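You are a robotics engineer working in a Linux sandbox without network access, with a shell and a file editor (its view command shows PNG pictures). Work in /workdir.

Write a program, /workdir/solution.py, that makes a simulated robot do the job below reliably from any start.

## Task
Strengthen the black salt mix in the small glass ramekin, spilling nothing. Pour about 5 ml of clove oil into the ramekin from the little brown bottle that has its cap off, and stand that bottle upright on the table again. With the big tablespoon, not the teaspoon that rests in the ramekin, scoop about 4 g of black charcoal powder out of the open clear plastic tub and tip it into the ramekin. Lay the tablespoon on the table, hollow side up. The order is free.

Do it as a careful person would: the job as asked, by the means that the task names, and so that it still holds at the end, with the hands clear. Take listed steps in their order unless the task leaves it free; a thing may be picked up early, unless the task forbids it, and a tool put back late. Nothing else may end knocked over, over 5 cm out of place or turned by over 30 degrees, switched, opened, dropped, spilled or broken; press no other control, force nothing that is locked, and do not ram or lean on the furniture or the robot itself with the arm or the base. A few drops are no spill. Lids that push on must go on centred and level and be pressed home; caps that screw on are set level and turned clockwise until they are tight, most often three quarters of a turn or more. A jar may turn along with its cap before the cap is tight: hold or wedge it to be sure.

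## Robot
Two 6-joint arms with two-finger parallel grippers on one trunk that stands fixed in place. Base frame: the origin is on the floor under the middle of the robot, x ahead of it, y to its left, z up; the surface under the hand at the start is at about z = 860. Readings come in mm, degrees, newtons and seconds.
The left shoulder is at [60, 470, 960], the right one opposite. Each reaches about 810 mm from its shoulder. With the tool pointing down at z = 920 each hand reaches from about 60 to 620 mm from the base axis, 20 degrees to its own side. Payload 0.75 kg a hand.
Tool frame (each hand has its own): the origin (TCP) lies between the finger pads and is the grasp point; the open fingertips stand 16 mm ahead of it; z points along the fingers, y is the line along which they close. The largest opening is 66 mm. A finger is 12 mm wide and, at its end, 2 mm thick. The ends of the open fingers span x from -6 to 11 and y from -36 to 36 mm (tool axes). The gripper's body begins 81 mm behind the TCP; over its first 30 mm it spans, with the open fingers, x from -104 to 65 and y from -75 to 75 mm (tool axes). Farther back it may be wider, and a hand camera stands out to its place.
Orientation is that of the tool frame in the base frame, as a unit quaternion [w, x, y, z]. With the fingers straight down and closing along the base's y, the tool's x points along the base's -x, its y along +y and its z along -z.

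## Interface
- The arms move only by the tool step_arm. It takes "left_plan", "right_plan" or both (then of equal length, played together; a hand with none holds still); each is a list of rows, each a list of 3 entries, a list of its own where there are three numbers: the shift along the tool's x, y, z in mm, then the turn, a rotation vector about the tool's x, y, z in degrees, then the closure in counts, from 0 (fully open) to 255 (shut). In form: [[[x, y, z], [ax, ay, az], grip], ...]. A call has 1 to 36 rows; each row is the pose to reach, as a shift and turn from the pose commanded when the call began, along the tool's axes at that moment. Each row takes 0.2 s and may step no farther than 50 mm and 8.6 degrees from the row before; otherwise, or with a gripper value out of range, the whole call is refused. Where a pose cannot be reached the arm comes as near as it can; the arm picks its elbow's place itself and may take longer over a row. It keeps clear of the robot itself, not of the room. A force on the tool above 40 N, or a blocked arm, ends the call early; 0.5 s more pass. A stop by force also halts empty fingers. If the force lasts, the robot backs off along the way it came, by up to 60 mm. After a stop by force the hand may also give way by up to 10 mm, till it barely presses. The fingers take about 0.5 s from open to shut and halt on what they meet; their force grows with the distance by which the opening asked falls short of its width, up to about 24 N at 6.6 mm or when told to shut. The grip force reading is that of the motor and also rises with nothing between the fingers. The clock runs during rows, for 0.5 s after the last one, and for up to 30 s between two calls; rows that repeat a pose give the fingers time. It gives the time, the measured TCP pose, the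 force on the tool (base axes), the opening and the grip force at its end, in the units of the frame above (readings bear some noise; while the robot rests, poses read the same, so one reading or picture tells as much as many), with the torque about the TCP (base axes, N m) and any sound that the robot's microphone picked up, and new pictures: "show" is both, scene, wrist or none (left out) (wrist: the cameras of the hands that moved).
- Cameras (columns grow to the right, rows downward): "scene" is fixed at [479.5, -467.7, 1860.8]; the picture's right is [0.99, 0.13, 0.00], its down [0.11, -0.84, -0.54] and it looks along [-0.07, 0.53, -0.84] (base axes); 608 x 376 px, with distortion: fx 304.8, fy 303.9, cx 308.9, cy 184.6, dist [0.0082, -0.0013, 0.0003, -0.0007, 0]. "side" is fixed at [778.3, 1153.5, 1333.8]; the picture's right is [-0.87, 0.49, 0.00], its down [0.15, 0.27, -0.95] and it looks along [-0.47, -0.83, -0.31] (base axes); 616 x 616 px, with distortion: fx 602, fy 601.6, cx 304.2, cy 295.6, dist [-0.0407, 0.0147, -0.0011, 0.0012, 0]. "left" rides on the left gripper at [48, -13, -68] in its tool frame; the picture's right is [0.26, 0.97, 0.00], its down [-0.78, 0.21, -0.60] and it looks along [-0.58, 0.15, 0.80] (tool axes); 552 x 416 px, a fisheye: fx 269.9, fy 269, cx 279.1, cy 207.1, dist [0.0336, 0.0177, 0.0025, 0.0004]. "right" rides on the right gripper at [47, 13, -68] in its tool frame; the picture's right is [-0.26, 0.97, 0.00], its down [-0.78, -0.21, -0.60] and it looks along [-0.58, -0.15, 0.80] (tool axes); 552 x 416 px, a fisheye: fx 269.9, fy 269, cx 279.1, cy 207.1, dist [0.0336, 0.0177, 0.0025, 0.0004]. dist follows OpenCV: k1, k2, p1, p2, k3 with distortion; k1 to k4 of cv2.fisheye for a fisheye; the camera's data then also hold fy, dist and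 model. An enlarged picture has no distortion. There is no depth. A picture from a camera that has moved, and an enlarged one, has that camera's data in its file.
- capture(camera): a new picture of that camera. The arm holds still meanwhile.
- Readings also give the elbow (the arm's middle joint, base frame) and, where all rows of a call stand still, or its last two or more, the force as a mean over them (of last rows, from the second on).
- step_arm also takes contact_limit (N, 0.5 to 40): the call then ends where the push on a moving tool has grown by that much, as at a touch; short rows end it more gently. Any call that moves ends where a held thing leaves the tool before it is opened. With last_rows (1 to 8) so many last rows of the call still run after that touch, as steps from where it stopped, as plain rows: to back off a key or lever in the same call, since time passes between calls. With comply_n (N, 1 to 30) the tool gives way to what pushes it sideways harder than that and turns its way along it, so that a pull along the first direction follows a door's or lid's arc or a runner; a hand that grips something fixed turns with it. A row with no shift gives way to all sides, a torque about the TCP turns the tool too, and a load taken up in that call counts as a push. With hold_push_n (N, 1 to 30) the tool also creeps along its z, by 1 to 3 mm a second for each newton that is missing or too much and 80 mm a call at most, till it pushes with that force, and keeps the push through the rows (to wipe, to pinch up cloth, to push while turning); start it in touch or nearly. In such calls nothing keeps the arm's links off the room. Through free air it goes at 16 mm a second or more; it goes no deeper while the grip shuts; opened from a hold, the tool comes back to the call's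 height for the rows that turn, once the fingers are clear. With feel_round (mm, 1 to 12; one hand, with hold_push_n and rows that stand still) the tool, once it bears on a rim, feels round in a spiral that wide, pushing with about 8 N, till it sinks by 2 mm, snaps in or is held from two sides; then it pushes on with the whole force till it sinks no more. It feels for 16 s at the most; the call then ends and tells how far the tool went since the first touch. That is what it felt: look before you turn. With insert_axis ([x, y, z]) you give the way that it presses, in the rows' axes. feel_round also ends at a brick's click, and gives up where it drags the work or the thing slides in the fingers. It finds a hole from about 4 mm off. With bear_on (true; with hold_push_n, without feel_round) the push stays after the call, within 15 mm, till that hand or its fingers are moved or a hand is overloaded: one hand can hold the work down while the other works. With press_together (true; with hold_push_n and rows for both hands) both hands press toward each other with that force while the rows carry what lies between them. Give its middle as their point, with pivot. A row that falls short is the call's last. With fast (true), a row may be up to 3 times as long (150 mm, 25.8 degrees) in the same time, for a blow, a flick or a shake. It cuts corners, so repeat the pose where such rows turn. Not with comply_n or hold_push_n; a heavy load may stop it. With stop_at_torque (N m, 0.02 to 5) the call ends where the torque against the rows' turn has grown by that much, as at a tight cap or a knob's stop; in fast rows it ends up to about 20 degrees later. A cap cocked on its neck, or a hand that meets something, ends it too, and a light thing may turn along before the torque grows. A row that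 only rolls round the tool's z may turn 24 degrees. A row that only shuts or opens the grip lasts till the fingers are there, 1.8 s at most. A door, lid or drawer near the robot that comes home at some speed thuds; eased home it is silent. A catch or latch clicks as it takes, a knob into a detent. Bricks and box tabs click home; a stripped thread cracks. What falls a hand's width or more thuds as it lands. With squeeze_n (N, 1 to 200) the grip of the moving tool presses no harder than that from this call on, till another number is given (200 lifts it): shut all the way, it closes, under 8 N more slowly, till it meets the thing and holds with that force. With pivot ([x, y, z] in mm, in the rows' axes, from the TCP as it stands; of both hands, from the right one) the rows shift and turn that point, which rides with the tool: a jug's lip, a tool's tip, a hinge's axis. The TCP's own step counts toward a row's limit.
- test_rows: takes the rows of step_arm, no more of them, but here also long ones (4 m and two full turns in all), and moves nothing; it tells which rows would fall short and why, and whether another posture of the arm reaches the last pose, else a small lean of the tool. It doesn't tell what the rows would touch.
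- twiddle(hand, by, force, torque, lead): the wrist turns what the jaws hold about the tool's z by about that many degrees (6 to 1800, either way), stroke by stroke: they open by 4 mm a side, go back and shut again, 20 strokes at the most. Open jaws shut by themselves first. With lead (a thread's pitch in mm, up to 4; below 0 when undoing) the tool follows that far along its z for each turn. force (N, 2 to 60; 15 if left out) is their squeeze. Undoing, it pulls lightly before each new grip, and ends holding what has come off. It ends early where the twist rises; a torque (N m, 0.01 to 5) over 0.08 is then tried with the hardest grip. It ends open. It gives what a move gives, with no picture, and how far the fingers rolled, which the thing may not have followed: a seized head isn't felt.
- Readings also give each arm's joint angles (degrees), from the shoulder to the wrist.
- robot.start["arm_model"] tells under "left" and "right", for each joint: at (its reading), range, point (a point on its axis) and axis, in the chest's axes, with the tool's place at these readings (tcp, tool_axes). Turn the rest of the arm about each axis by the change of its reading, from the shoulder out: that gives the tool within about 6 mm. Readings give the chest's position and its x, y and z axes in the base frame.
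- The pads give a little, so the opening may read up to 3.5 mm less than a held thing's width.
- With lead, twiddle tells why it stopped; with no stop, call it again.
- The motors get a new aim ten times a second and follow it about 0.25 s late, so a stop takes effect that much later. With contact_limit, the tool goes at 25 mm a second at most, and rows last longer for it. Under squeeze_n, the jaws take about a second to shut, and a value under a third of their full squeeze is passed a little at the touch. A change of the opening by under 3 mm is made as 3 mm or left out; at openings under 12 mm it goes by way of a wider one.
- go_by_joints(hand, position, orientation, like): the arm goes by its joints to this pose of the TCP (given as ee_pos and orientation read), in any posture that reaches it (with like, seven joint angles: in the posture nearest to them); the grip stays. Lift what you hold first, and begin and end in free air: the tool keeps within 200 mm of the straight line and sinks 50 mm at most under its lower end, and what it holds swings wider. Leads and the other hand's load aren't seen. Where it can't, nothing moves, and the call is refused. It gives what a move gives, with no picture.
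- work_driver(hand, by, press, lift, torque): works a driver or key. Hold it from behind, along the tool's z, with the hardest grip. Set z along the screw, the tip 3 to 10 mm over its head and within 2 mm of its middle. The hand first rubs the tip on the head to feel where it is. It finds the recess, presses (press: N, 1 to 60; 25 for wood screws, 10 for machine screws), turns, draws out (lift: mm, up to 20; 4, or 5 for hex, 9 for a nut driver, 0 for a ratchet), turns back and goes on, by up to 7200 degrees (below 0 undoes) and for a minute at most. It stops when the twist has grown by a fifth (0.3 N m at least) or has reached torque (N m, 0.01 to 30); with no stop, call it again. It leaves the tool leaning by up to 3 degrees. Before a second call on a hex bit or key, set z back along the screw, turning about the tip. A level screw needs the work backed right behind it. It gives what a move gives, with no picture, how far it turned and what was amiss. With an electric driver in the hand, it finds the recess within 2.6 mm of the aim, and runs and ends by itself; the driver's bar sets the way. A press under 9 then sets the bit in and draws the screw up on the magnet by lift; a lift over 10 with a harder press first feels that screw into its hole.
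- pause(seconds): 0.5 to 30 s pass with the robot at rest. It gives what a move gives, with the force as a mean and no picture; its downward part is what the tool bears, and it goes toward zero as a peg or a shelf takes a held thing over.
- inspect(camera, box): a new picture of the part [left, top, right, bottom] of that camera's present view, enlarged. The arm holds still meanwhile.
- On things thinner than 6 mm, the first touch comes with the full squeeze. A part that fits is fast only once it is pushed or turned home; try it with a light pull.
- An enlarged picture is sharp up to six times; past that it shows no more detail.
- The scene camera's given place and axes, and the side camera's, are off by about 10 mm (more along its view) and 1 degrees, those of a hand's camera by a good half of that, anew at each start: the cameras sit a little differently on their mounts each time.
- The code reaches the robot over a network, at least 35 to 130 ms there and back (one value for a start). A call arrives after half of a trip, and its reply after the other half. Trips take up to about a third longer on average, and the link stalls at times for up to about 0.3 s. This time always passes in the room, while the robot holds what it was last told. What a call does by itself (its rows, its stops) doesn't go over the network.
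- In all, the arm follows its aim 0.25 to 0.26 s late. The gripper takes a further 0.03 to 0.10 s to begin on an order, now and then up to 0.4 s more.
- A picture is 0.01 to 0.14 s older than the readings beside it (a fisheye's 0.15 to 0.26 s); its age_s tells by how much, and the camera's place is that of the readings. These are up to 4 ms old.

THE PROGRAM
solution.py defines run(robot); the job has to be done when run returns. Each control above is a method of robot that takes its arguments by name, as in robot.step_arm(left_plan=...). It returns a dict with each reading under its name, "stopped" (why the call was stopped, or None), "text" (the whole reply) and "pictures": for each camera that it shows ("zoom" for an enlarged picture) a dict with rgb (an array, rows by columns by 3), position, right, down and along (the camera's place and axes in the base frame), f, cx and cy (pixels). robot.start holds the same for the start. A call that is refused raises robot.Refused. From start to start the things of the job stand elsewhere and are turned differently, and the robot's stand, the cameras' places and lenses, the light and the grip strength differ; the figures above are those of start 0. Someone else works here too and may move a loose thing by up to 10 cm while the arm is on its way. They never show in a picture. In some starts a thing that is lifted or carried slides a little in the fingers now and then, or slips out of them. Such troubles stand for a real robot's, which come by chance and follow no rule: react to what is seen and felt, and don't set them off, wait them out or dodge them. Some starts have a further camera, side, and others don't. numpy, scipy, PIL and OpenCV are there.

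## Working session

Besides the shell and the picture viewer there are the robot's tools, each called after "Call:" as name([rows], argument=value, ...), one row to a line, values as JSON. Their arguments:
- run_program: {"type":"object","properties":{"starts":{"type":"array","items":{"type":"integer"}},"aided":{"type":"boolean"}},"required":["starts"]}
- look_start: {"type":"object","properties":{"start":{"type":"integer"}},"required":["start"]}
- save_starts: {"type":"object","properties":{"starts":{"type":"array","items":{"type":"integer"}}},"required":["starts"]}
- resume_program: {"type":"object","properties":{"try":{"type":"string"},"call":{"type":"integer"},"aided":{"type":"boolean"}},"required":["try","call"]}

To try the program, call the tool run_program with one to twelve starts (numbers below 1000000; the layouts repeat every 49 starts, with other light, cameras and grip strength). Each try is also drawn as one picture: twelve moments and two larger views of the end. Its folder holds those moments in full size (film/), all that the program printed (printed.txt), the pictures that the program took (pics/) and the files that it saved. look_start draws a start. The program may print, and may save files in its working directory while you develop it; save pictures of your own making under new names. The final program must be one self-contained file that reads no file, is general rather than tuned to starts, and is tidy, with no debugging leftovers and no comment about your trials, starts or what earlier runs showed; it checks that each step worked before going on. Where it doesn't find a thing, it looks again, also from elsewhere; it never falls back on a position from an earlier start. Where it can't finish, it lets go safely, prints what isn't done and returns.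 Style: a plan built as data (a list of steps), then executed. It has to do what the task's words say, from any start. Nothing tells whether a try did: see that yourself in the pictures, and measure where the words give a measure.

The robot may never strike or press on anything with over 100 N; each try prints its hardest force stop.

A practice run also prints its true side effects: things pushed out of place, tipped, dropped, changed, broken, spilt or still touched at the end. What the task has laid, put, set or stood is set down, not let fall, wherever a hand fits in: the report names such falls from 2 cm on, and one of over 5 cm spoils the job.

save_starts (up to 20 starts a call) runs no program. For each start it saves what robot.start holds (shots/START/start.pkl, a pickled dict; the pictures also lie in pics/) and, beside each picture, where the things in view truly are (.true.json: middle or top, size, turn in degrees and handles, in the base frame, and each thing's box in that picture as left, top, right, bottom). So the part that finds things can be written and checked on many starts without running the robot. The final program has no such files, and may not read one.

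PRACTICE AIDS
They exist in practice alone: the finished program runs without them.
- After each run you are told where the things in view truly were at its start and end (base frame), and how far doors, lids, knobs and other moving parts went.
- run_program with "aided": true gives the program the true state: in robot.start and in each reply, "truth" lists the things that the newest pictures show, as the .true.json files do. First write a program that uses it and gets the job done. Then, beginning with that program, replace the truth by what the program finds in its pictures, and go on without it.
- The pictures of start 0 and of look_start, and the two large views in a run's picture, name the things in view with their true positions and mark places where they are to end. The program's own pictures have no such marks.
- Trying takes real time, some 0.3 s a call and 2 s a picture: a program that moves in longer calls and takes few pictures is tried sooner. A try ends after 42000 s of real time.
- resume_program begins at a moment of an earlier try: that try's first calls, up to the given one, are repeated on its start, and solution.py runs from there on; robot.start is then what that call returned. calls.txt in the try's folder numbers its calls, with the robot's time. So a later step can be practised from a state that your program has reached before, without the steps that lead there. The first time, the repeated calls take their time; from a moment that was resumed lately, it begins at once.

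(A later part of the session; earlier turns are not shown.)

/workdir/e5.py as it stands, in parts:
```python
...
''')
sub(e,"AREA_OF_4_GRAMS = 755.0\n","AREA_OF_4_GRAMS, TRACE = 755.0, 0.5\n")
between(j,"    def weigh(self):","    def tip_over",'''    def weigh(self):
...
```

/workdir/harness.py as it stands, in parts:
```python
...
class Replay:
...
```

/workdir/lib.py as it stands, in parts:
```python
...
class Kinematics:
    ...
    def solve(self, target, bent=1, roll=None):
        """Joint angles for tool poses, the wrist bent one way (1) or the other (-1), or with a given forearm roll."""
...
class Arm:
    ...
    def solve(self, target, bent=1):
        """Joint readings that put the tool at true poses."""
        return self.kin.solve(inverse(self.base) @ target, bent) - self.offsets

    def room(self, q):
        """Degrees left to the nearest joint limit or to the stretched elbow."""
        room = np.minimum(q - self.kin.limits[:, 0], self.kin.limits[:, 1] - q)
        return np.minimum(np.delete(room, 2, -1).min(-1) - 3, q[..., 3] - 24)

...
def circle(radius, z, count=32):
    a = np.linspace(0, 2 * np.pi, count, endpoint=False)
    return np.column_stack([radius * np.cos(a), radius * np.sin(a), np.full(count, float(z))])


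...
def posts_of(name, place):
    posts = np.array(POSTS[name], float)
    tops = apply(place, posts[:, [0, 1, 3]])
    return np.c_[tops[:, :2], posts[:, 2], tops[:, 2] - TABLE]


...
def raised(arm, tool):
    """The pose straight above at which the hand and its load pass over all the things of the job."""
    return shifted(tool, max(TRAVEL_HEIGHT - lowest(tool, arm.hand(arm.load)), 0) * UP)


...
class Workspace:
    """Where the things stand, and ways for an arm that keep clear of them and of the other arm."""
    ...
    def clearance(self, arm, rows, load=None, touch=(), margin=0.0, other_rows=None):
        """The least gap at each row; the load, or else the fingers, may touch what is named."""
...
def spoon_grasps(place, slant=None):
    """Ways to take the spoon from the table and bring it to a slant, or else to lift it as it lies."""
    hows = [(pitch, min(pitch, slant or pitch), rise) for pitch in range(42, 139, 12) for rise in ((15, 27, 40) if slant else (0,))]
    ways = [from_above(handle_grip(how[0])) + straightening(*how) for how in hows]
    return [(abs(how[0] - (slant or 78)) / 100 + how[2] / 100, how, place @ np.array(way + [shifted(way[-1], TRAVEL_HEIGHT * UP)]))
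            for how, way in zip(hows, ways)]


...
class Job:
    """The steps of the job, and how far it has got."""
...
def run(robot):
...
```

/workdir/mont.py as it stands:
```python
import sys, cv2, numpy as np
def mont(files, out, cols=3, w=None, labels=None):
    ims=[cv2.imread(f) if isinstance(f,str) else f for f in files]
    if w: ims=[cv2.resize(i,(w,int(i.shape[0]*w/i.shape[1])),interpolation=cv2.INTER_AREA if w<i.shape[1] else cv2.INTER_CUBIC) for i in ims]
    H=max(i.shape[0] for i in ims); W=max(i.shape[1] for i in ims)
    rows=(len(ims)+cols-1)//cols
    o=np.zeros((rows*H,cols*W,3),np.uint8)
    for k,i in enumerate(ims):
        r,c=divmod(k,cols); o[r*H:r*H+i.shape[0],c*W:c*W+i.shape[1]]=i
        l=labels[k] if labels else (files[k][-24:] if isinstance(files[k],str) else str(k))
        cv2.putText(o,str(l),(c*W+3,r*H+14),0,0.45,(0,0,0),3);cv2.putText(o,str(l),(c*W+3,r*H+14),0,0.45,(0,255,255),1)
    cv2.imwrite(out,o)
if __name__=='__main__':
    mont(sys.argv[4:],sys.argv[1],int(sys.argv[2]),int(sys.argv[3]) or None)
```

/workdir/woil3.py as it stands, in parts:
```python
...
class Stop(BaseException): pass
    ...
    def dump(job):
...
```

```bash
cd /workdir; cat src/h_eyes.py src/d_shapes.py; cat sim.py simstubs.py
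```

```text
# ---------------------------------------------------------------- looking

THINGS = ("tub", "ramekin", "bottle", "spoon")
ENOUGH_SUPPORT, SOME_SUPPORT = 0.41, 0.3
REACH = 800.0
PARK = (270, 470, 280, 0, 90, 0)
LOOKOUTS = [(340, 230, 280, 12, 92, 0), (300, 400, 290, 10, 98, 0), (430, 300, 260, 45, 95, 0), (400, 190, 270, -35, 100, 0)]


def parked(arm):
    return arm.solve(survey_pose(arm, *PARK))


class Eyes:
    """Keeps the workspace's knowledge of the things up to date."""

    def __init__(self, robot, space):
        self.space, self.arms = space, space.arms
        self.scene = FixedCamera(robot, "scene")
        self.tops, self.unused = None, []

    def uncover(self, view, postures=None):
        parts = [arm.balls(arm.joints if postures is None else postures[k]) for k, arm in enumerate(self.arms)]
        view.cover(*(np.concatenate(group) for group in zip(*parts)))
        return view

    def go(self, arm, lookout):
        goal = arm.solve(survey_pose(arm, *lookout))
        if np.abs(goal - arm.joints).max() > 3:
            way = self.space.route(arm, goal)
            if not way:
                raise Trouble(f"the {arm.side} arm has no free way")
            arm.play(way)
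            arm.rest()

    def overview(self):
        wide = self.scene.look()
        return [wide] + [enlarge(wide, np.array([470, y, TABLE]), 200) for y in (-180, 180)]

    def survey(self):
        """Looks at the table from many sides, to calibrate the arms and cameras and to learn what stands on it."""
        for arm in self.arms:
            self.go(arm, PARK)
        views = self.overview()
        postures = [[arm.joints for arm in self.arms]] * len(views)
        for mover in self.arms:
            for lookout in SURVEY:
                self.go(mover, lookout)
                views.append(mover.look())
                postures.append([arm.joints for arm in self.arms])
            self.go(mover, PARK)
        miss, fitting = Calibration(self.arms, self.scene).fit(views[1:])
        if miss > 1.0 or min(sum(view.arm is arm for view in fitting) for arm in self.arms) < 5:
            raise Trouble("the cameras do not agree on the table")
        views[0].pose = self.scene.outlook().pose
        self.unused = [self.uncover(view, posture) for view, posture in zip(views, postures)]
        plan = Plan(self.unused)
        self.space.corners = plan.table()
        self.tops = plan.heights(self.space.corners)

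    def close_ups(self, name, place, cameras=None):
        """New pictures of a thing by all the cameras that see enough of its place."""
        points = apply(place, np.vstack(SHAPES[name]))
        views = []
        for camera in cameras or [self.scene, *self.arms]:
            outlook = self.uncover(camera.outlook())
            seen = points[outlook.sees(points)[1]]
            if len(seen) > 0.45 * len(points):
                middle = (seen.min(0) + seen.max(0)) / 2
                radius = np.linalg.norm(seen - middle, axis=1).max() + 18
                near = np.linalg.norm(middle - outlook.pose[:3, 3]) < 1.8 * radius
                views.append(self.uncover(camera.look() if near else enlarge(outlook, middle, radius)))
        return views

    def zooms(self, middle, radius, cameras=None):
        outlooks = [self.uncover(camera.outlook()) for camera in cameras or [self.scene, *self.arms]]
        return [self.uncover(enlarge(outlook, middle, radius)) for outlook in outlooks if outlook.sees(middle)[1]]

    def note(self, name, place):
        places = self.space.places
        if name == "ramekin" and "teaspoon" in places:
            places["teaspoon"] = pose(places["teaspoon"][:3, :3], place[:3, 3])
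        places[name] = place

    def stayed(self, name, cameras=None):
        """Whether a thing is still about where it was, which is then noted more exactly; None if no camera sees its place."""
        guess = self.space.places[name]
        views = self.close_ups(name, guess, cameras)
        if not views:
            return None
        place, support = fit_thing(views, name, guess)
        if support > ENOUGH_SUPPORT:
            self.note(name, place)
        return support > (ENOUGH_SUPPORT if max(gap(place, guess)) > 5 else SOME_SUPPORT)

    def missing(self, name):
        """Looks at one thing with all cameras and at the others with the scene's; returns those that are not where they were."""
        return [thing for thing in THINGS
                if thing in self.space.places and self.stayed(thing, None if thing == name else [self.scene]) is False]

    def identify(self, plan, name, sought):
        """The best of the places that look like the thing and that no other thing takes up, or None."""
        others = [posts_of(thing, place) for thing, place in self.space.places.items() if thing in THINGS and thing not in sought]
        found = []
        for guess, score in plan.candidates(name):
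            near = min(np.linalg.norm((guess[:3, 3] - arm.kin.shoulder)[:2]) for arm in self.arms) < REACH
            if near and all(post_distance(guess[:3, 3], posts) > 0 for posts in others):
                middle = guess[:3, 3] + 20 * UP
                wide = sorted((view for view, _ in plan.views if view.sees(middle)[1]),
                              key=lambda view: np.linalg.norm(view.pose[:3, 3] - middle) / view.focal[0])
                place, support = fit_thing(self.close_ups(name, guess) or wide[:2], name, guess)
                found.append((support > ENOUGH_SUPPORT, support + score / 2, place))
                if len(found) == 5 or (found[-1][0] and found[-1][1] > 0.77):
                    break
        good, _, place = max(found, key=lambda item: item[:2], default=(False, 0, None))
        return place if good else None

    def find_teaspoon(self, plan):
        middle = self.space.places["ramekin"][:3, 3]
        views = self.zooms(middle + 45 * UP, 115) or [view for view, _ in plan.views]
        headings = Plan(views).handle_headings(middle, TEASPOON_PROFILE[3:, :3] * [0.96, 0, 1])
        place, _ = max((fit_shape(views, TEASPOON, placed(*middle[:2], heading), [0, 1, 3, 2, 2, 0]) for heading in headings),
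                       key=lambda fit: fit[1])
        self.space.places["teaspoon"] = placed(*middle[:2], heading_of(apply(place, [80, 0, 50]) - middle))

    def spoon_in_tub(self):
        """The pose of the tablespoon if it stands in the tub, or None."""
        tub = self.space.places["tub"]
        views = self.zooms(apply(tub, [0, 0, TUB_HEIGHT]), 130)
        headings = Plan(views).handle_headings(tub[:3, 3], apply(leaning(np.eye(4), 0), SPOON_KEEL[2:7])) if len(views) > 1 else ()
        place, support = max((fit_thing(views, "spoon", leaning(tub, heading)) for heading in headings),
                             key=lambda fit: fit[1], default=(None, 0))
        return place if support > ENOUGH_SUPPORT else None

    def search(self, names):
        """Finds things anew, looking from one place after another with the hands that are empty."""
        names, free = list(names), [arm for arm in self.arms if not len(arm.load)]
        views, self.unused = self.unused, []
        for lookout in [None] + LOOKOUTS:
            for arm in free if lookout else ():
                room = self.space.clearance(arm, [arm.solve(survey_pose(arm, *lookout))])[0]
                self.go(arm, lookout if room > AMPLE_CLEARANCE else PARK)
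            views += [self.uncover(view) for view in self.overview() + [arm.look() for arm in free]]
            plan = Plan(views, self.space.corners)
            for name in list(names):
                place = self.identify(plan, name, names)
                if place is None and name == "spoon" and "tub" in self.space.places:
                    place = self.spoon_in_tub()
                if place is not None:
                    self.note(name, place)
                    names.remove(name)
                    if name == "ramekin":
                        self.find_teaspoon(plan)
            if not names:
                return self.note_clutter(plan)
            views = [view for view in views if lookout and view.arm is not self.scene]
        raise Trouble("not to be found: " + ", ".join(names))

    def note_clutter(self, plan):
        """Keeps as obstacles what still hides the table and is none of the things of the job."""
        known = np.vstack([posts_of(name, place) for name, place in self.space.places.items()])
        blobs, count = ndimage.label((self.tops > 0) & (post_distance(ROOM_GRID, known) > 45))
        self.tops *= np.r_[0, ndimage.mean(plan.bare(), blobs, np.arange(count) + 1) < 0.55][blobs]
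        keep = (self.tops > ndimage.minimum_filter(self.tops, 3)) | (np.indices(self.tops.shape) % 2 == 0).all(0)
        keep &= (self.tops > 0) & (ROOM_GRID[..., 0] < 900)
        self.space.clutter = np.c_[ROOM_GRID[keep][:, :2], np.full(keep.sum(), 14.0), ndimage.maximum_filter(self.tops, 5)[keep]]


# ---------------------------------------------------------------- shapes, each a list of convex pieces

def circle(radius, z, count=32):
    a = np.linspace(0, 2 * np.pi, count, endpoint=False)
    return np.column_stack([radius * np.cos(a), radius * np.sin(a), np.full(count, float(z))])


def lofted(sections):
    return [np.vstack(pair) for pair in zip(sections, sections[1:])]


def spoon_section(along, half_width, top, depth):
    a = np.linspace(0, np.pi, 9)
    return np.column_stack([np.full(9, along), half_width * np.cos(a), top - depth * np.sin(a)])


# The tablespoon as it lies on the table, x towards its tip: place, half width, height of the top, depth.
SPOON_PROFILE = np.array([
    (-99.5, 4.8, 2.4, 2), (-96, 6.1, 2.2, 2), (-84, 6.1, 2.0, 2), (-70, 5.9, 2.9, 2), (-55, 5.5, 5.0, 2.2),
    (-35, 4.7, 8.5, 2.3), (-15, 3.8, 12.0, 2.4), (5, 3.0, 15.6, 2.5), (17, 2.6, 17.5, 2.5), (25, 2.7, 18.1, 2.5),
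    (31, 3.1, 17.5, 2.5), (36, 4.0, 15.6, 2.5), (38, 7.8, 14.8, 4.5), (42, 13.2, 14.2, 8), (48, 17.8, 13.7, 10.8),
    (56, 20.6, 13.4, 12.7), (65, 21.2, 13.3, 13.3), (75, 19.7, 13.5, 12.6), (85, 16.0, 13.9, 10.3),
    (93, 11.3, 14.4, 7.2), (97, 7.8, 14.7, 4.8), (99.5, 4.5, 15.0, 2)])
SPOON = lofted([spoon_section(*row) for row in SPOON_PROFILE])
SPOON_TIP = np.array([99.5, 0.0, 15.0])
SPOON_BOWL = np.array([67.0, 0.0, 13.5])
SPOON_LIES = [np.eye(4)] + [pose(spin(0, side * 15), [0, side * 2.6, 1]) for side in (-1, 1)]

BOTTLE_RADIUS, BOTTLE_HEIGHT = 13.0, 60.0
BOTTLE = [np.vstack([circle(11.5, 0), circle(13, 2), circle(13, 37), circle(7.7, 43.5)]),
          np.vstack([circle(7.7, 43), circle(7.7, 59.7)])]

RAMEKIN_RADIUS, RAMEKIN_HEIGHT = 43.0, 38.0
RAMEKIN = [np.vstack([circle(37, 0, 48), circle(40.5, 4, 48), circle(43, 33, 48), circle(42.7, 37.5, 48)])]

# The teaspoon's handle, x outwards from the ramekin's middle, in the same terms as the tablespoon.
TEASPOON_PROFILE = np.array([(14, 2.2, 34, 2), (29, 2.4, 39, 2), (44, 3.0, 43, 2), (58, 3.6, 46.5, 2), (72, 4.2, 50.5, 2),
                             (87, 4.7, 56, 2), (102, 4.6, 63, 2)])
TEASPOON = lofted([spoon_section(*row) for row in TEASPOON_PROFILE[2:]])

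TUB_RADIUS, TUB_HEIGHT, TUB_RING_HEIGHT = 46.3, 84.0, 70.0
TUB_RING = lofted([np.array([(43.6, 0, 68.6), (46.3, 0, 68.6), (46.3, 0, 71.4), (43.6, 0, 71.4)]) @ turn([0, 0, a]).T
                   for a in range(0, 361, 10)])


def placed(x, y, heading=0.0):
    return pose(turn([0, 0, heading]), [x, y, TABLE])
"""kinematic dry run of the whole job on saved layouts (no pictures): python sim.py 0 1 2"""
from fake import *
import lib, time, traceback
class KR:
    class Refused(Exception): pass
    def __init__(s,st):
        s.start=st; s.r=dict(st); s.kin={k:Kinematics(st,k) for k in('left','right')}; s.cmd={k:s.kin[k].forward(st[k+'_joint angles']) for k in s.kin}; s.t=0
    def pause(s,seconds): s.t+=seconds; return s.r
def setq(a,q):
    r=a.link.reply=a.robot.r; t=a.kin.forward(q); r[a.side+'_joint angles']=list(q); r[a.side+'_ee_pos']=t[:3,3]; r[a.side+'_orientation']=np.roll(Rotation.from_matrix(t[:3,:3]).as_quat(),1)
LOG=[]
def play(a,rows,**k):
    rows=np.array(rows); a.robot.t+=0.2*len(rows)+0.5
    touch=['table']+(['tub'] if J.held=='spoon' else [] if J.held else ['spoon','bottle'])
    c=J.space.clearance(a,rows,touch=touch).min(); jump=np.abs(np.diff(np.vstack([a.joints,rows]),axis=0)).max()
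    if c<5: LOG.append('[%s gap %.0f]'%(a.side[0],c))
    if jump>22: LOG.append('[%s jump %.0f]'%(a.side[0],jump))
    setq(a,rows[-1])
Arm.play=play; Arm.rest=lambda a:None
def open_to(a,w,**k): a.link.reply=a.robot.r; a.robot.r[a.side+'_width']=w or (23.7 if np.linalg.norm(a.pose[:2,3]-P['bottle'][:2,3])<5 else 10.4)
Arm.open_to=open_to
def survey(e):
    for a in e.arms: e.go(a,PARK)
    for a in e.arms:
        for s in SURVEY+[PARK]: e.go(a,s)
    e.space.corners=C
def search(e,names):
    for a in e.arms: e.go(a,LOOKOUTS[0])
    e.space.places.update(P); e.space.clutter=CL
Eyes.survey=survey; Eyes.search=search; Eyes.missing=lambda e,n:[]; Job.confirm=lambda j,n:None; Job.measure_bottle=Job.measure_spoon=lambda j,*a,**k:None
_man=Workspace.manoeuvre
def man(w,a,*x,**k):
    t=time.time(); r=_man(w,a,*x,**k); h=r[0]
    f=lambda v:('(%.0f,%.0f,%.0f)'%(*v[:2,3],heading_of(v[:3,0])) if isinstance(v,np.ndarray) else str(v))
    LOG.append(a.side[0].upper()+(f(h) if isinstance(h,np.ndarray) else ','.join(map(f,h)))+(' %.0fs'%(time.time()-t) if time.time()-t>3 else '')); return r
Workspace.manoeuvre=man
_watch=Job.watch
def watch(j,*x,**k):
    o=j.space.other(j.arm); q=o.joints; r=_watch(j,*x,**k)
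    if np.abs(parked(o)-o.joints).max()<3: LOG.append('NOVIEW')
    return r
Job.watch=watch
Eyes.stayed=lambda e,n,c=None:True
BITE=[0]; _scooping=lib.scooping
def scooping_(t,h,b): BITE[0]=b; return _scooping(t,h,b)
lib.scooping=scooping_
def weigh(j): g=max(BITE[0]-6,0)/3.7; BITE[0]=0; return g
Job.weigh=weigh
exec(open('simstubs.py').read())
if __name__=='__main__':
  jit=float(os.environ.get('JIT',0))
  for i in map(int,sys.argv[1:]):
    P,CL,C=layout(i%100); robot=KR(pickle.load(open(f'/workdir/shots/{i%100}/start.pkl','rb'))); J=Job(robot); LOG.clear(); t=time.time()
    if i>=100:
        rg=np.random.default_rng(i); W=Workspace(J.arms); W.places,W.clutter,W.corners=P,CL,C; del P['teaspoon']
        for n in THINGS:
            while True:
                p=shifted(P[n],rg.uniform(30,100)*level(rg.uniform(0,360)))@pose(spin(2,rg.uniform(-30,30)))
                if W.vacancy(n,p)>20: P[n]=p; break
            if n=='ramekin': P['teaspoon']=placed(*p[:2,3],74+rg.uniform(-25,25))
    lib.Job=lambda r:J; lib.Job.recover=Job.recover; lib.Job.finish=Job.finish; lib.print=lambda t:LOG.append('<%s>'%t) if not t.startswith('Done') and '<%s>'%t not in LOG else 0; lib.run(robot)
    print(i,' '.join(LOG),'| %.0fs cpu %.0f'%(robot.t,time.time()-t),flush=True)
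_vp=Workspace.viewpoints
def vp(w,*a,**k):
    for q in _vp(w,*a,**k):
        if os.environ.get('DBG'): print('vp',q,w.clearance(a[0],[q],margin=100))
        yield q
Workspace.viewpoints=vp
_ch=Workspace.choose
def ch(w,a,o,**k):
    if os.environ.get('DBG'): print('choose',len(o))
    return _ch(w,a,o,**k)
Workspace.choose=ch
```

```bash
cd /workdir; export OMP_NUM_THREADS=1; grep -n "AREA_OF_4" src/*.py; sed -i 's/AREA_OF_4_GRAMS = 755/AREA_OF_4_GRAMS = 712/' src/e_vision.py; grep -n "AREA_OF_4" src/*.py; sed -n '/^def grams_on/,$p' src/e_vision.py; sh build.sh; (python sim.py $(seq 0 17) > s1.txt 2>&1 &) ; timeout 560 python sim.py $(seq 18 35) > s2.txt 2>&1; cat s1.txt s2.txt | cut -c1-260
```

```text
src/e_vision.py:217:AREA_OF_4_GRAMS, TRACE = 755.0, 0.5
src/e_vision.py:269:    grams = 4.0 * (dark.sum(0) @ heap / AREA_OF_4_GRAMS) ** 1.5
src/e_vision.py:217:AREA_OF_4_GRAMS, TRACE = 755.0, 0.5
src/e_vision.py:269:    grams = 4.0 * (dark.sum(0) @ heap / AREA_OF_4_GRAMS) ** 1.5
def grams_on(looks):
    """The weight of the powder in a spoon, from how much of its bowl is dark in all (spoon, view) pairs; None if they cannot tell."""
    grid = np.dstack(np.meshgrid(np.arange(98.5, 45, -1), np.arange(-20, 21), SPOON_BOWL[2]))
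    dark = np.abs(grid[..., 1]) < np.interp(grid[..., 0], *SPOON_PROFILE[:, :2].T) - 2
    widths, shown = dark.sum(0), np.zeros_like(dark)
    for spoon, view in looks:
        ahead, _, above = unit(apply(inverse(spoon), view.pose[:3, 3]) - SPOON_BOWL)
        pixels, seen = view.sees(apply(spoon, grid))
        grey = view.rgb.max(-1).astype(np.float32)
        shades = sample(grey, pixels)
        # Before a dark background the camera brightens the powder too; the bare steel behind it then sets the limit.
        limit = max(0.46 * np.percentile(grey, 90), np.median(shades[12:29, -10:]) - 80)
        if limit > 80 and above > 0.2:
            dark &= (shades < limit) | ~seen
            # From the handle's side the heap's mirror image makes it look larger.
            shown |= seen & (ahead > -0.3)
    heap = np.cumprod((dark.sum(0) > 0.2 * widths) | (grid[0, :, 0] > 91))
    grams = 4.0 * (dark.sum(0) @ heap / AREA_OF_4_GRAMS) ** 1.5
    return grams if grams < TRACE or shown[:, :35].mean() > 0.85 else None
0 L90,40 L30,1,-28,9 L(541,445,90) R114,114,0 R(560,-280,-60),42 R54,42,15 R18,17 R18,27 R30,25,-125,8,(10, 13, 0) R(560,-240,-40),54 | 262s cpu 11
1 L87,40 L0,1,0,9 L(357,316,87) R54,54,15 R-12,17 R-12,27 R10,25,-125,8,(10, 13, 0) R(400,-360,-80),54 | 238s cpu 7
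2 L39,40 L10,1,0,9 L(228,107,39) R54,54,15 R120,17 R120,27 R130,25,125,8,(10, -13, 0) R(320,-280,120),54 | 233s cpu 7
3 L75,40 L10,1,0,9 L(430,266,75) R54,54,15 R96,17 R96,27 R130,25,125,8,(10, -13, 0) R(253,-359,105),54 | 242s cpu 7
4 L75,40 L210,-1,55,30 L(460,289,75) R78,54,27 R-24,17 R-24,27 R10,25,-125,8,(10, 13, 0) R(400,-360,-60),54 | 248s cpu 7
5 L261,40 L280,1,0,9 L(451,366,-99) R54,33,15 R84,17 R84,27 R90,25,125,8,(10, -13, 0) R(538,-172,99),54 | 223s cpu 7
6 L90,40 L30,1,0,9 L(326,324,90) R78,54,27 R132,17 R132,27 R110,25,125,8,(10, -13, 0) R(480,-240,120),54 | 241s cpu 7
7 L27,40 L30,1,-28,9 L(562,279,27) R114,114,0 R(480,-400,-100),42 R54,33,15 R-6,17 R-6,27 R20,25,-125,8,(10, 13, 0) R(480,-400,-80),54 | 260s cpu 10
8 L48,40 L30,1,-28,9 L(576,297,48) R54,54,15 R-30,17 R-30,27 R10,25,-125,8,(10, 13, 0) R(521,-372,-60),54 | 238s cpu 7
9 L84,40 L20,1,0,9 L(439,319,84) R114,54,27 R-24,17 R-24,27 R10,25,-125,8,(10, 13, 0) R(520,-280,-60),54 | 239s cpu 7
10 L84,40 L30,1,-28,9 L(483,369,84) R114,114,0 R(440,-240,140),42 R54,42,15 R78,17 R78,27 R20,25,-125,8,(10, 13, 0) [r jump 29] R(440,-240,-40),54 | 267s cpu 11
11 L300,40 L30,1,-28,9 [l jump 28] L(652,440,-60) [l jump 27] R78,78,0 R(440,-120,-40),42 L42,25,15 L-24,17 L-24,27 L30,25,125,8,(10, 13, 0) L(480,-120,-40),54 | 265s cpu 11
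12 L84,40 L40,-1,-28,9 L(487,357,84) R54,13,15 R60,26 R60,21 R90,25,125,8,(10, -13, 0) R(560,-280,100),54 | 229s cpu 7
13 L267,40 L220,-1,28,18 L(614,192,-87) R114,114,0 R(480,-160,120),42 R54,25,15 R66,17 R66,27 R90,25,125,8,(4, 16, 0) R(480,-160,120),54 | 247s cpu 11
14 L66,40 L30,1,-28,9 L(455,245,66) R102,102,0 R(520,-280,-80),42 R54,54,15 R-12,17 R-12,27 R10,25,-125,8,(10, 13, 0) R(560,-280,-60),54 | 255s cpu 11
15 L102,40 L30,1,0,9 L(400,454,102) R42,19,15 R60,26 R60,21 R90,25,125,8,(10, -13, 0) R(320,-120,80),54 | 227s cpu 7
16 L51,40 L230,1,55,30 L(504,225,51) R102,102,0 R(560,-360,-80),42 R54,25,15 R0,26 R0,27 R10,25,-125,8,(10, 13, 0) R(600,-360,-60),54 | 268s cpu 11
18 L0,40 L30,1,-28,9 L(489,250,0) R54,54,15 R-18,17 R-18,27 R10,25,-125,8,(10, 13, 0) R(517,-256,-63),54 | 230s cpu 7
19 L93,40 L40,1,0,9 L(382,342,93) R78,78,0 R(400,-160,-60),42 R54,25,15 R12,17 R12,27 R30,25,-125,8,(10, 13, 0) R(400,-120,-40),54 | 261s cpu 12
20 L102,40 L20,1,0,9 L(374,384,102) R54,42,15 R18,17 R18,27 R30,25,-125,8,(10, 13, 0) R(470,-323,-18),54 | 229s cpu 7
21 L69,40 L30,1,0,9 L(596,439,69) R54,42,15 R36,17 R36,27 R20,25,-125,8,(10, 13, 0) R(406,-83,20),54 | 230s cpu 7
22 L48,40 L40,1,0,9 L(588,282,48) R54,25,15 R30,26 R30,27 R30,25,-125,8,(10, 13, 0) R(464,-137,-9),54 | 236s cpu 7
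23 L108,40 L30,1,-28,9 L(419,442,108) R54,25,15 R72,26 R72,27 R90,25,125,8,(4, 16, 0) R(487,-129,108),54 | 235s cpu 7
24 L12,40 L30,1,-28,9 L(562,353,12) R54,54,15 R-6,17 R-6,27 R20,25,-125,8,(10, 13, 0) R(440,-280,-60),54 | 227s cpu 7
25 L261,40 L230,-1,0,9 L(593,327,-99) R114,114,0 R(400,-80,-100),42 L54,33,15 L-54,26 L-54,27 L-50,25,-125,8,(10, -13, 0) L(400,-120,-100),54 | 273s cpu 11
26 L243,40 L30,1,-28,9 L(503,69,-111) R54,54,15 R0,17 R0,27 R20,25,-125,8,(10, 13, 0) R(413,-432,-60),54 | 240s cpu 7
27 L60,40 L220,-1,55,30 L(555,310,60) R54,42,15 R72,17 R72,27 R80,25,125,8,(4, 16, 0) R(512,-375,86),54 | 241s cpu 7
28 L273,40 L30,1,-28,9 [l jump 23] L(589,349,-87) [l jump 23] R78,78,0 R(440,-200,140),42 R54,33,15 R66,17 R66,27 R40,25,125,18,(4, 16, 0) R(480,-200,-40),54 | 265s cpu 12
29 L42,40 L220,-1,55,30 L(442,142,42) R114,114,0 R(440,-280,140),42 R54,33,15 R66,17 R66,27 R90,25,125,8,(10, -13, 0) R(440,-280,120),54 | 269s cpu 11
30 L54,40 L220,1,55,30 L(432,184,54) R42,42,15 R108,17 R108,27 R100,25,125,8,(10, -13, 0) R(628,-317,81),54 | 235s cpu 7
31 L42,40 L30,1,-28,9 L(659,327,42) R54,54,15 R18,17 R18,27 R20,25,-125,8,(10, 13, 0) R(486,-291,-2),54 | 229s cpu 7
32 L264,40 L30,1,-28,9 L(538,133,-96) R54,54,15 R96,17 R96,27 R110,25,125,8,(10, -13, 0) R(360,-400,100),54 | 248s cpu 7
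33 L273,40 L230,-1,28,18 L(582,212,-87) R66,33,40 R48,17 R54,27 R90,25,125,8,(10, -13, 0) R(480,-280,100),54 | 236s cpu 7
34 L282,40 L230,-1,55,30 L(613,177,-78) R66,25,27 R42,17 R42,27 R90,25,125,8,(10, -13, 0) R(480,-360,40),54 | 229s cpu 7
35 L96,40 L40,1,0,9 L(452,391,96) R114,114,0 R(480,-200,120),42 R54,42,15 R120,17 R120,27 R90,25,125,8,(10, -13, 0) R(520,-120,100),54 | 258s cpu 11
```

```bash
cd /workdir; export OMP_NUM_THREADS=1; sed -i 's/AREA_OF_4_GRAMS, TRACE = 755.0/AREA_OF_4_GRAMS, TRACE = 712.0/' src/e_vision.py; sh build.sh; cat replay.py wcal.py harness.py wrap2.py; ls runs | tail -40; ls runs/039_start57; cat runs/039_start57/out.txt | tail -30
```

```text
from harness import *
d=os.path.abspath(sys.argv[1]); r=Replay(d); os.makedirs('/tmp/rp',exist_ok=True); os.chdir('/tmp/rp'); os.system('rm -f /tmp/rp/*')
try: lib.run(r)
except End as e: print('end of log',e)
import sys; sys.path.insert(0,'/workdir')
import harness, lib, pickle
from lib import *
class Stop(BaseException): pass
def run(robot):
    init=Job.__init__
    def ini(job,robot): init(job,robot); job.poured=True
    Job.__init__=ini
    K=[0]
    def record(job,g):
        arm=job.arm; o=job.space.other(arm); S=job.held_pose(); bowl=apply(S,SPOON_BOWL); H=heading_of(S[:3,0]); out=[]
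        def snap(tag,cams):
            s=job.held_pose()
            for v in job.eyes.zooms(apply(s,SPOON_BOWL),55,cams): out.append((tag,s,harness.pack(v)))
        snap('std',[job.eyes.scene,o,arm])
        for tag,p,r in (('r+',15,25),('r-',15,-25),('back',25,0)):
            A=spin(2,H)@spin(1,p)@spin(0,r); T=pose(A,bowl-A@SPOON_BOWL)@job.grip
            if arm.room(arm.follow(T,arm.joints))>0:
                try: arm.move(T,step=6,degrees=3.5); arm.rest()
                except Trouble as e: print(e)
                if r: snap(tag,[job.eyes.scene,o])
        for tag,hs,dips in (('front',(180,160,200,140,220),(45,55,35)),('top',range(0,360,30),(85,75)),('L',(90,75,105,60,120),(15,25,35)),('R',(270,285,255,300,240),(15,25,35))):
            ang=[(i/6*(tag!='top')+k/4,H+h,d) for i,h in enumerate(hs) for k,d in enumerate(dips)]
            for goal in itertools.islice(job.space.viewpoints(o,bowl,ang,arm.joints[None],arm.joints),4):
                way=job.space.route(o,goal)
                if way:
                    try: o.play(way); o.rest(); snap(tag,[o])
                    except Trouble as e: print(e)
                    break
        job.watched=None; K[0]+=1
        pickle.dump((g,out),open('m%d.pkl'%K[0],'wb')); print('   record',K[0],g,[t+v['side'][0] for t,_,v in out])
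    sc=Job.scoop
    def scoop(job):
        sc(job)
        g=job.spoonful
        if g>2.3: record(job,g)
        if K[0]>=2 and 3.4<g<5.6 or K[0]>=4 and g>3.3: raise Stop
        if g>3.3: job.spoonful=9
    for i,s in enumerate(PLAN):
        if s.action is sc: PLAN[i]=s._replace(action=scoop)
    try: lib.run(harness.begin(robot))
    except Stop: pass
"""runs lib.run with logging; overlays of every fit go to f###_name.jpg"""
from dev import *
import lib, time, traceback
N=[0]; ROB=[None]; SAVE=[True]
def nm(shape): return [k for k,v in SHAPES.items() if v is shape][0]
FITS=['fits.pkl']
def pack(v): return dict({k:x for k,x in v.__dict__.items() if k!='arm'},side=v.arm.side,free=v.free.astype(np.float16))
def unpack(d):
    v=View.__new__(View); v.__dict__.update(d); return v
def load_fits(f):
    with open(f,'rb') as f:
        while True:
            try: r=list(pickle.load(f))
            except EOFError: return
            r[2]=[unpack(d) for d in r[2]]; yield r
_fit=lib.fit_shape; LAST=[None]
def fit(views,shape,guess,*a,**k):
    if k.get('reaches')!=(3.0,) and LAST[0] is None and shape is not TEASPOON: LAST[0]=(guess,a,k)
    return _fit(views,shape,guess,*a,**k)
lib.fit_shape=fit
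_agr=lib.agreement
def agr(views,name,p):
    s=_agr(views,name,p); N[0]+=1; guess,a,k=LAST[0] or (p,(),{}); LAST[0]=None; E=inverse(guess)@p
    print('   fit',N[0],'call',ROB[0].n,name,''.join(v.arm.side[0] for v in views),'%.2f'%s,'at',p[:3,3].round(1),'d',E[:3,3].round(1),turn_vector(E[:3,:3]).round(1))
    if SAVE[0] and views:
        with open(FITS[0],'ab') as f: pickle.dump((N[0],name,[pack(v) for v in views],guess,a,k,p,s),f)
        ims=[draw(v,(SHAPES[name],p)) for v in views]; cv2.imwrite('f%03d_%s.jpg'%(N[0],name),np.hstack([cv2.resize(i,(i.shape[1]*400//i.shape[0],400)) for i in ims]))
    return s
lib.agreement=agr
def trace(cls,name,show=False):
    f=getattr(cls,name)
    def g(self,*a,**k):
        if not show: print('>',name,[x for x in a if isinstance(x,(str,bool,list)) and len(str(x))<80],'call',ROB[0].n)
        try: r=f(self,*a,**k)
        except Trouble as e: print('!',name,e); raise
        if show: print('=',name,(r[0] if name=='manoeuvre' else r).__repr__().replace('\n','')[:200],'call',ROB[0].n)
        return r
    setattr(cls,name,g)
for n in('survey','search'): trace(Eyes,n)
trace(Eyes,'missing',True); trace(Calibration,'fit',True); trace(Workspace,'manoeuvre',True)
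View.__repr__=lambda s:'v'
_cand=Plan.candidates
def cand(p,name):
    r=_cand(p,name); print('   cand',name,[(*c[:2,3].astype(int).tolist(),round(float(s),2)) for c,s in r[:6]]); return r
Plan.candidates=cand
_ease=Arm.ease
def ease(a,t): _ease(a,t); print('   ease',a.side,(a.pose-t)[:3,3].round(1),'F',a.reading('wrist_force'))
Arm.ease=ease
_open=Arm.open_to
def op(a,w,**k): _open(a,w,**k); print('   open',a.side,w,k,a.reading('width'),a.reading('gripper_force'),a.pose[:3,3].round(1))
Arm.open_to=op
_att=lib.attempt
def att(job,name,action):
    print('STEP',name,'call',ROB[0].n,'t',job.arms[0].link.reply['time']); return _att(job,name,action)
lib.attempt=att
class Tee:
    def __init__(s): s.f=open('out.txt','w',1); s.o=sys.stdout; s.b=''
    def write(s,t):
        s.f.write(t); s.b+=t
        while '\n' in s.b:
            l,s.b=s.b.split('\n',1)
            if l[:1] not in ' >=!' and not l.startswith('STEP'): s.o.write(l+'\n')
    def flush(s): pass
def begin(robot):
    ROB[0]=Rec(robot); sys.stdout=Tee(); return ROB[0]
class End(BaseException): pass
class Replay:
    class Refused(Exception): pass
    def __init__(s,d): s.log=load_log(d); s.start=s.log[0][2]; s.n=0; ROB[0]=s
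    def __getattr__(s,name):
        def f(**k):
            s.n+=1
            if s.n>=len(s.log) or s.log[s.n][0]!=name: raise End(s.n)
            return s.log[s.n][2]
        return f
_sg=Job.set_grip
def sg(j,p):
    _sg(j,p)
    if j.held=='spoon': q=pinch_of(j.grip); print('   grip slant %.1f'%slant_of(j.grip),'u %.0f'%q[0],'in tool',apply(inverse(j.grip),q).round(1),'w',j.arm.reading('width'))
Job.set_grip=sg
_go=lib.grams_on; WN=[0]; WL=[None]
def go_(looks):
    g=_go(looks); views=[v for _,v in looks]; spoon=[s for s,_ in looks]
    if WL[0]==list(map(id,views)): return g
    WL[:]=[list(map(id,views)),views]; WN[0]+=1; print('   weigh',WN[0],g and round(g,2),''.join(v.arm.side[0] for v in views))
    if SAVE[0] and views:
        pickle.dump((spoon,[pack(v) for v in views],g),open('w%02d.pkl'%WN[0],'wb'))
        cv2.imwrite('w%02d.jpg'%WN[0],np.hstack([cv2.resize(v.rgb[...,::-1],(v.width*300//v.height,300)) for v in views]))
    return g
lib.grams_on=go_
import sys; sys.path.insert(0,'/workdir')
import harness, lib
from lib import *
def run(robot):
    fin=Job.finish
    def finish(job):
        fin(job)
        t=apply(job.places['ramekin'],20*UP); arm=job.nearest_arm('ramekin'); o=job.space.other(arm)
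        for goal in itertools.islice(job.space.viewpoints(arm,t,[(k,h,d) for h in range(0,360,30) for k,d in enumerate((88,75))],o.joints[None],o.joints),5):
            way=job.space.route(arm,goal)
            if way: arm.play(way); arm.rest(); break
        g=np.dstack(np.meshgrid(np.arange(-60,60,.375),np.arange(60,-60,-.375),18.)); ims=[]
        for v in job.eyes.zooms(t,75,[arm]):
            px,_=v.sees(apply(job.places['teaspoon'],g)); cv2.imwrite('end.jpg',(255*(cv2.remap(v.rgb,px[...,0].astype('f4'),px[...,1].astype('f4'),1)[...,::-1]/255.)**.6).astype('u1'))
        job.park()
    Job.finish=finish
    lib.run(harness.begin(robot))
030_start70
031_start70
032_start70
033_start70
034_start70
035_start77
036_start54
037_start76
038_start83
039_start50
039_start52
039_start53
039_start56
039_start57
039_start58
039_start59
039_start61
039_start63
039_start64
039_start66
039_start67
040_start54
040_start70
040_start76
040_start77
040_start83
041_start70
041_start83
042_start119
042_start125
042_start126
042_start132
042_start168
042_start174
042_start175
042_start181
042_start70
042_start76
042_start77
042_start83
calls.txt
f001_tub.jpg
f002_ramekin.jpg
f003_bottle.jpg
f004_spoon.jpg
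f005_tub.jpg
f006_ramekin.jpg
f007_bottle.jpg
f008_spoon.jpg
f009_spoon.jpg
f010_spoon.jpg
f011_spoon.jpg
f012_tub.jpg
f013_ramekin.jpg
f014_bottle.jpg
f015_spoon.jpg
f016_spoon.jpg
f017_spoon.jpg
f018_spoon.jpg
f019_tub.jpg
f020_ramekin.jpg
f021_bottle.jpg
f022_spoon.jpg
f023_tub.jpg
f024_ramekin.jpg
f025_bottle.jpg
f026_spoon.jpg
f027_tub.jpg
f028_ramekin.jpg
f029_bottle.jpg
f030_spoon.jpg
f031_tub.jpg
f032_ramekin.jpg
f033_bottle.jpg
f034_spoon.jpg
f035_tub.jpg
f036_ramekin.jpg
f037_bottle.jpg
f038_spoon.jpg
f039_tub.jpg
f040_ramekin.jpg
f041_bottle.jpg
f042_spoon.jpg
f043_tub.jpg
f044_ramekin.jpg
f045_bottle.jpg
f046_spoon.jpg
f047_tub.jpg
f048_ramekin.jpg
f049_bottle.jpg
f050_spoon.jpg
film
film.png
fits.pkl
log.pkl
out.txt
pics
printed.txt
solution.py
   fit 40 call 138 ramekin s 0.58 at [501.8  55.8 860. ] d [-0. -0.  0.] [0. 0. 0.]
   fit 41 call 139 bottle s 0.67 at [577.3 298.2 860. ] d [-0.  0.  0.] [0. 0. 0.]
   fit 42 call 140 spoon s 0.64 at [ 610.2 -337.   860. ] d [-0.  0.  0.] [ 0.  0. -0.]
= missing [] call 140
STEP take the tablespoon call 140 t 158.7
   open right 32 {} 31.9 0.0 [ 268.6 -466.9 1141.5]
! manoeuvre the right arm has no free way there
Could not take the tablespoon: the right arm has no free way there
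STEP get clear call 141 t 161.7
   open right 31.9 {'squeeze_n': 200} 31.9 0.0 [ 268.6 -466.9 1141.5]
   open left 65.9 {'squeeze_n': 200} 65.9 0.1 [ 271.6  475.2 1141. ]
   fit 43 call 144 tub s 0.75 at [ 401.3 -157.5  860. ] d [0. 0. 0.] [0. 0. 0.]
   fit 44 call 145 ramekin s 0.58 at [501.8  55.8 860. ] d [-0.  0.  0.] [0. 0. 0.]
   fit 45 call 146 bottle s 0.67 at [577.3 298.2 860. ] d [ 0. -0.  0.] [0. 0. 0.]
   fit 46 call 147 spoon s 0.64 at [ 610.2 -337.   860. ] d [-0.  0.  0.] [0. 0. 0.]
= missing [] call 147
STEP take the tablespoon call 147 t 164.2
   open right 32 {} 31.9 0.0 [ 268.6 -466.9 1141.5]
! manoeuvre the right arm has no free way there
Could not take the tablespoon: the right arm has no free way there
STEP get clear call 148 t 167.3
   open right 31.9 {'squeeze_n': 200} 31.9 0.1 [ 268.6 -466.9 1141.5]
   open left 65.9 {'squeeze_n': 200} 65.9 0.1 [ 271.6  475.2 1141. ]
   fit 47 call 151 tub s 0.75 at [ 401.3 -157.5  860. ] d [0. 0. 0.] [0. 0. 0.]
   fit 48 call 152 ramekin s 0.58 at [501.8  55.8 860. ] d [-0. -0.  0.] [0. 0. 0.]
   fit 49 call 153 bottle s 0.67 at [577.3 298.2 860. ] d [-0. -0.  0.] [0. 0. 0.]
   fit 50 call 154 spoon s 0.64 at [ 610.2 -337.   860. ] d [-0.  0.  0.] [ 0.  0. -0.]
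= missing [] call 154
STEP clear the hands call 154 t 169.7
Not done: scooping the charcoal; tipping the charcoal in
```

```bash
cd /workdir; export OMP_NUM_THREADS=1; cat > t6.py <<'E'
from harness import *
import harness
d=os.path.abspath('runs/039_start57'); r=Replay(d); harness.SAVE[0]=False; os.chdir('/tmp')
init=Job.__init__; J=[]
def ini(job,robot): init(job,robot); job.poured=True; J.append(job)
Job.__init__=ini
class S(BaseException): pass
m=Workspace.manoeuvre
def mm(*a,**k):
    try: return m(*a,**k)
    except Trouble: raise S
Workspace.manoeuvre=mm
try: lib.run(r)
except S: pass
j=J[0]; W=j.space
pickle.dump((W.places,W.clutter,W.corners),open('/workdir/c57.pkl','wb'))
a=j.arms[0]; P=W.places['spoon']
for c,how,poses in spoon_grasps(P,None):
    poses=np.array([raised(a,poses[0]),*poses])
    for b in (1,-1):
        rows=a.solve(poses,b); print(how,b,a.room(rows).round(0)[[0,1,3,-1]],np.abs(rows[:,5]).min().round(),W.clearance(a,rows,touch=('spoon','table')).round(0)[[0,1,3,-1]])
im=np.zeros((1400,1000,3),np.uint8)
for x,y,r_,h in W.clutter: cv2.circle(im,(int(x),int(700-y)),int(r_),(0,int(min(h,255)),255),1)
for n,p in W.places.items():
    for x,y,r_,h in posts_of(n,p): cv2.circle(im,(int(x),int(700-y)),int(r_),(255,255,255),1)
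cv2.polylines(im,[np.int32(np.c_[W.corners[:,0],700-W.corners[:,1]])],True,(0,255,0))
cv2.imwrite('/workdir/v/a.jpg',cv2.resize(im,None,fx=.5,fy=.5,interpolation=cv2.INTER_AREA))
E
python t6.py | tail -20; python mont.py v/b.jpg 2 600 v/a.jpg $(ls runs/039_start57/film/* | tail -1)
```

```text
   open right 32 {} 31.9 0.0 [ 268.5 -466.7 1140.9]
! manoeuvre the right arm has no free way there
(42, 42, 0) 1 [-12.   3.   4. -12.] 99.0 [36. 49. 18. 36.]
(42, 42, 0) -1 [-12.  -2.   3. -12.] 99.0 [36. 49. 18. 36.]
(54, 54, 0) 1 [-12.   7.  10. -12.] 94.0 [36. 35. 35. 37.]
(54, 54, 0) -1 [-12.   2.   9. -12.] 93.0 [36. 35. 35. 37.]
(66, 66, 0) 1 [-12.  11.  14. -12.] 89.0 [22. 21. 21. 23.]
(66, 66, 0) -1 [-12.   6.  13. -12.] 89.0 [22. 21. 21. 23.]
(78, 78, 0) 1 [-12.  14.  16. -12.] 86.0 [6. 6. 6. 6.]
(78, 78, 0) -1 [-12.   2.   2. -12.] 86.0 [6. 6. 6. 6.]
(90, 90, 0) 1 [-5. 15. 17. -5.] 84.0 [1. 1. 1. 1.]
(90, 90, 0) -1 [-6. -6. -6. -6.] 84.0 [1. 1. 1. 1.]
(102, 102, 0) 1 [-1. 16. 17. -1.] 84.0 [-4. -4. -4. -4.]
(102, 102, 0) -1 [-2.  6.  6. -3.] 84.0 [-4. -4. -4. -4.]
(114, 114, 0) 1 [ 2. 17. 16.  2.] 85.0 [-7. -7. -7. -7.]
(114, 114, 0) -1 [-1. 10. 16. -1.] 85.0 [-7. -7. -7. -7.]
(126, 126, 0) 1 [ 5. 15. 13.  4.] 88.0 [-8. -8. -8. -8.]
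(126, 126, 0) -1 [-0.  8. 13. -1.] 88.0 [-8. -8. -8. -8.]
(138, 138, 0) 1 [ 2. 11.  9.  5.] 92.0 [ -3.  -3. -11.  -3.]
(138, 138, 0) -1 [-3.  6.  9. -1.] 92.0 [ -3.  -3. -11.  -3.]
```

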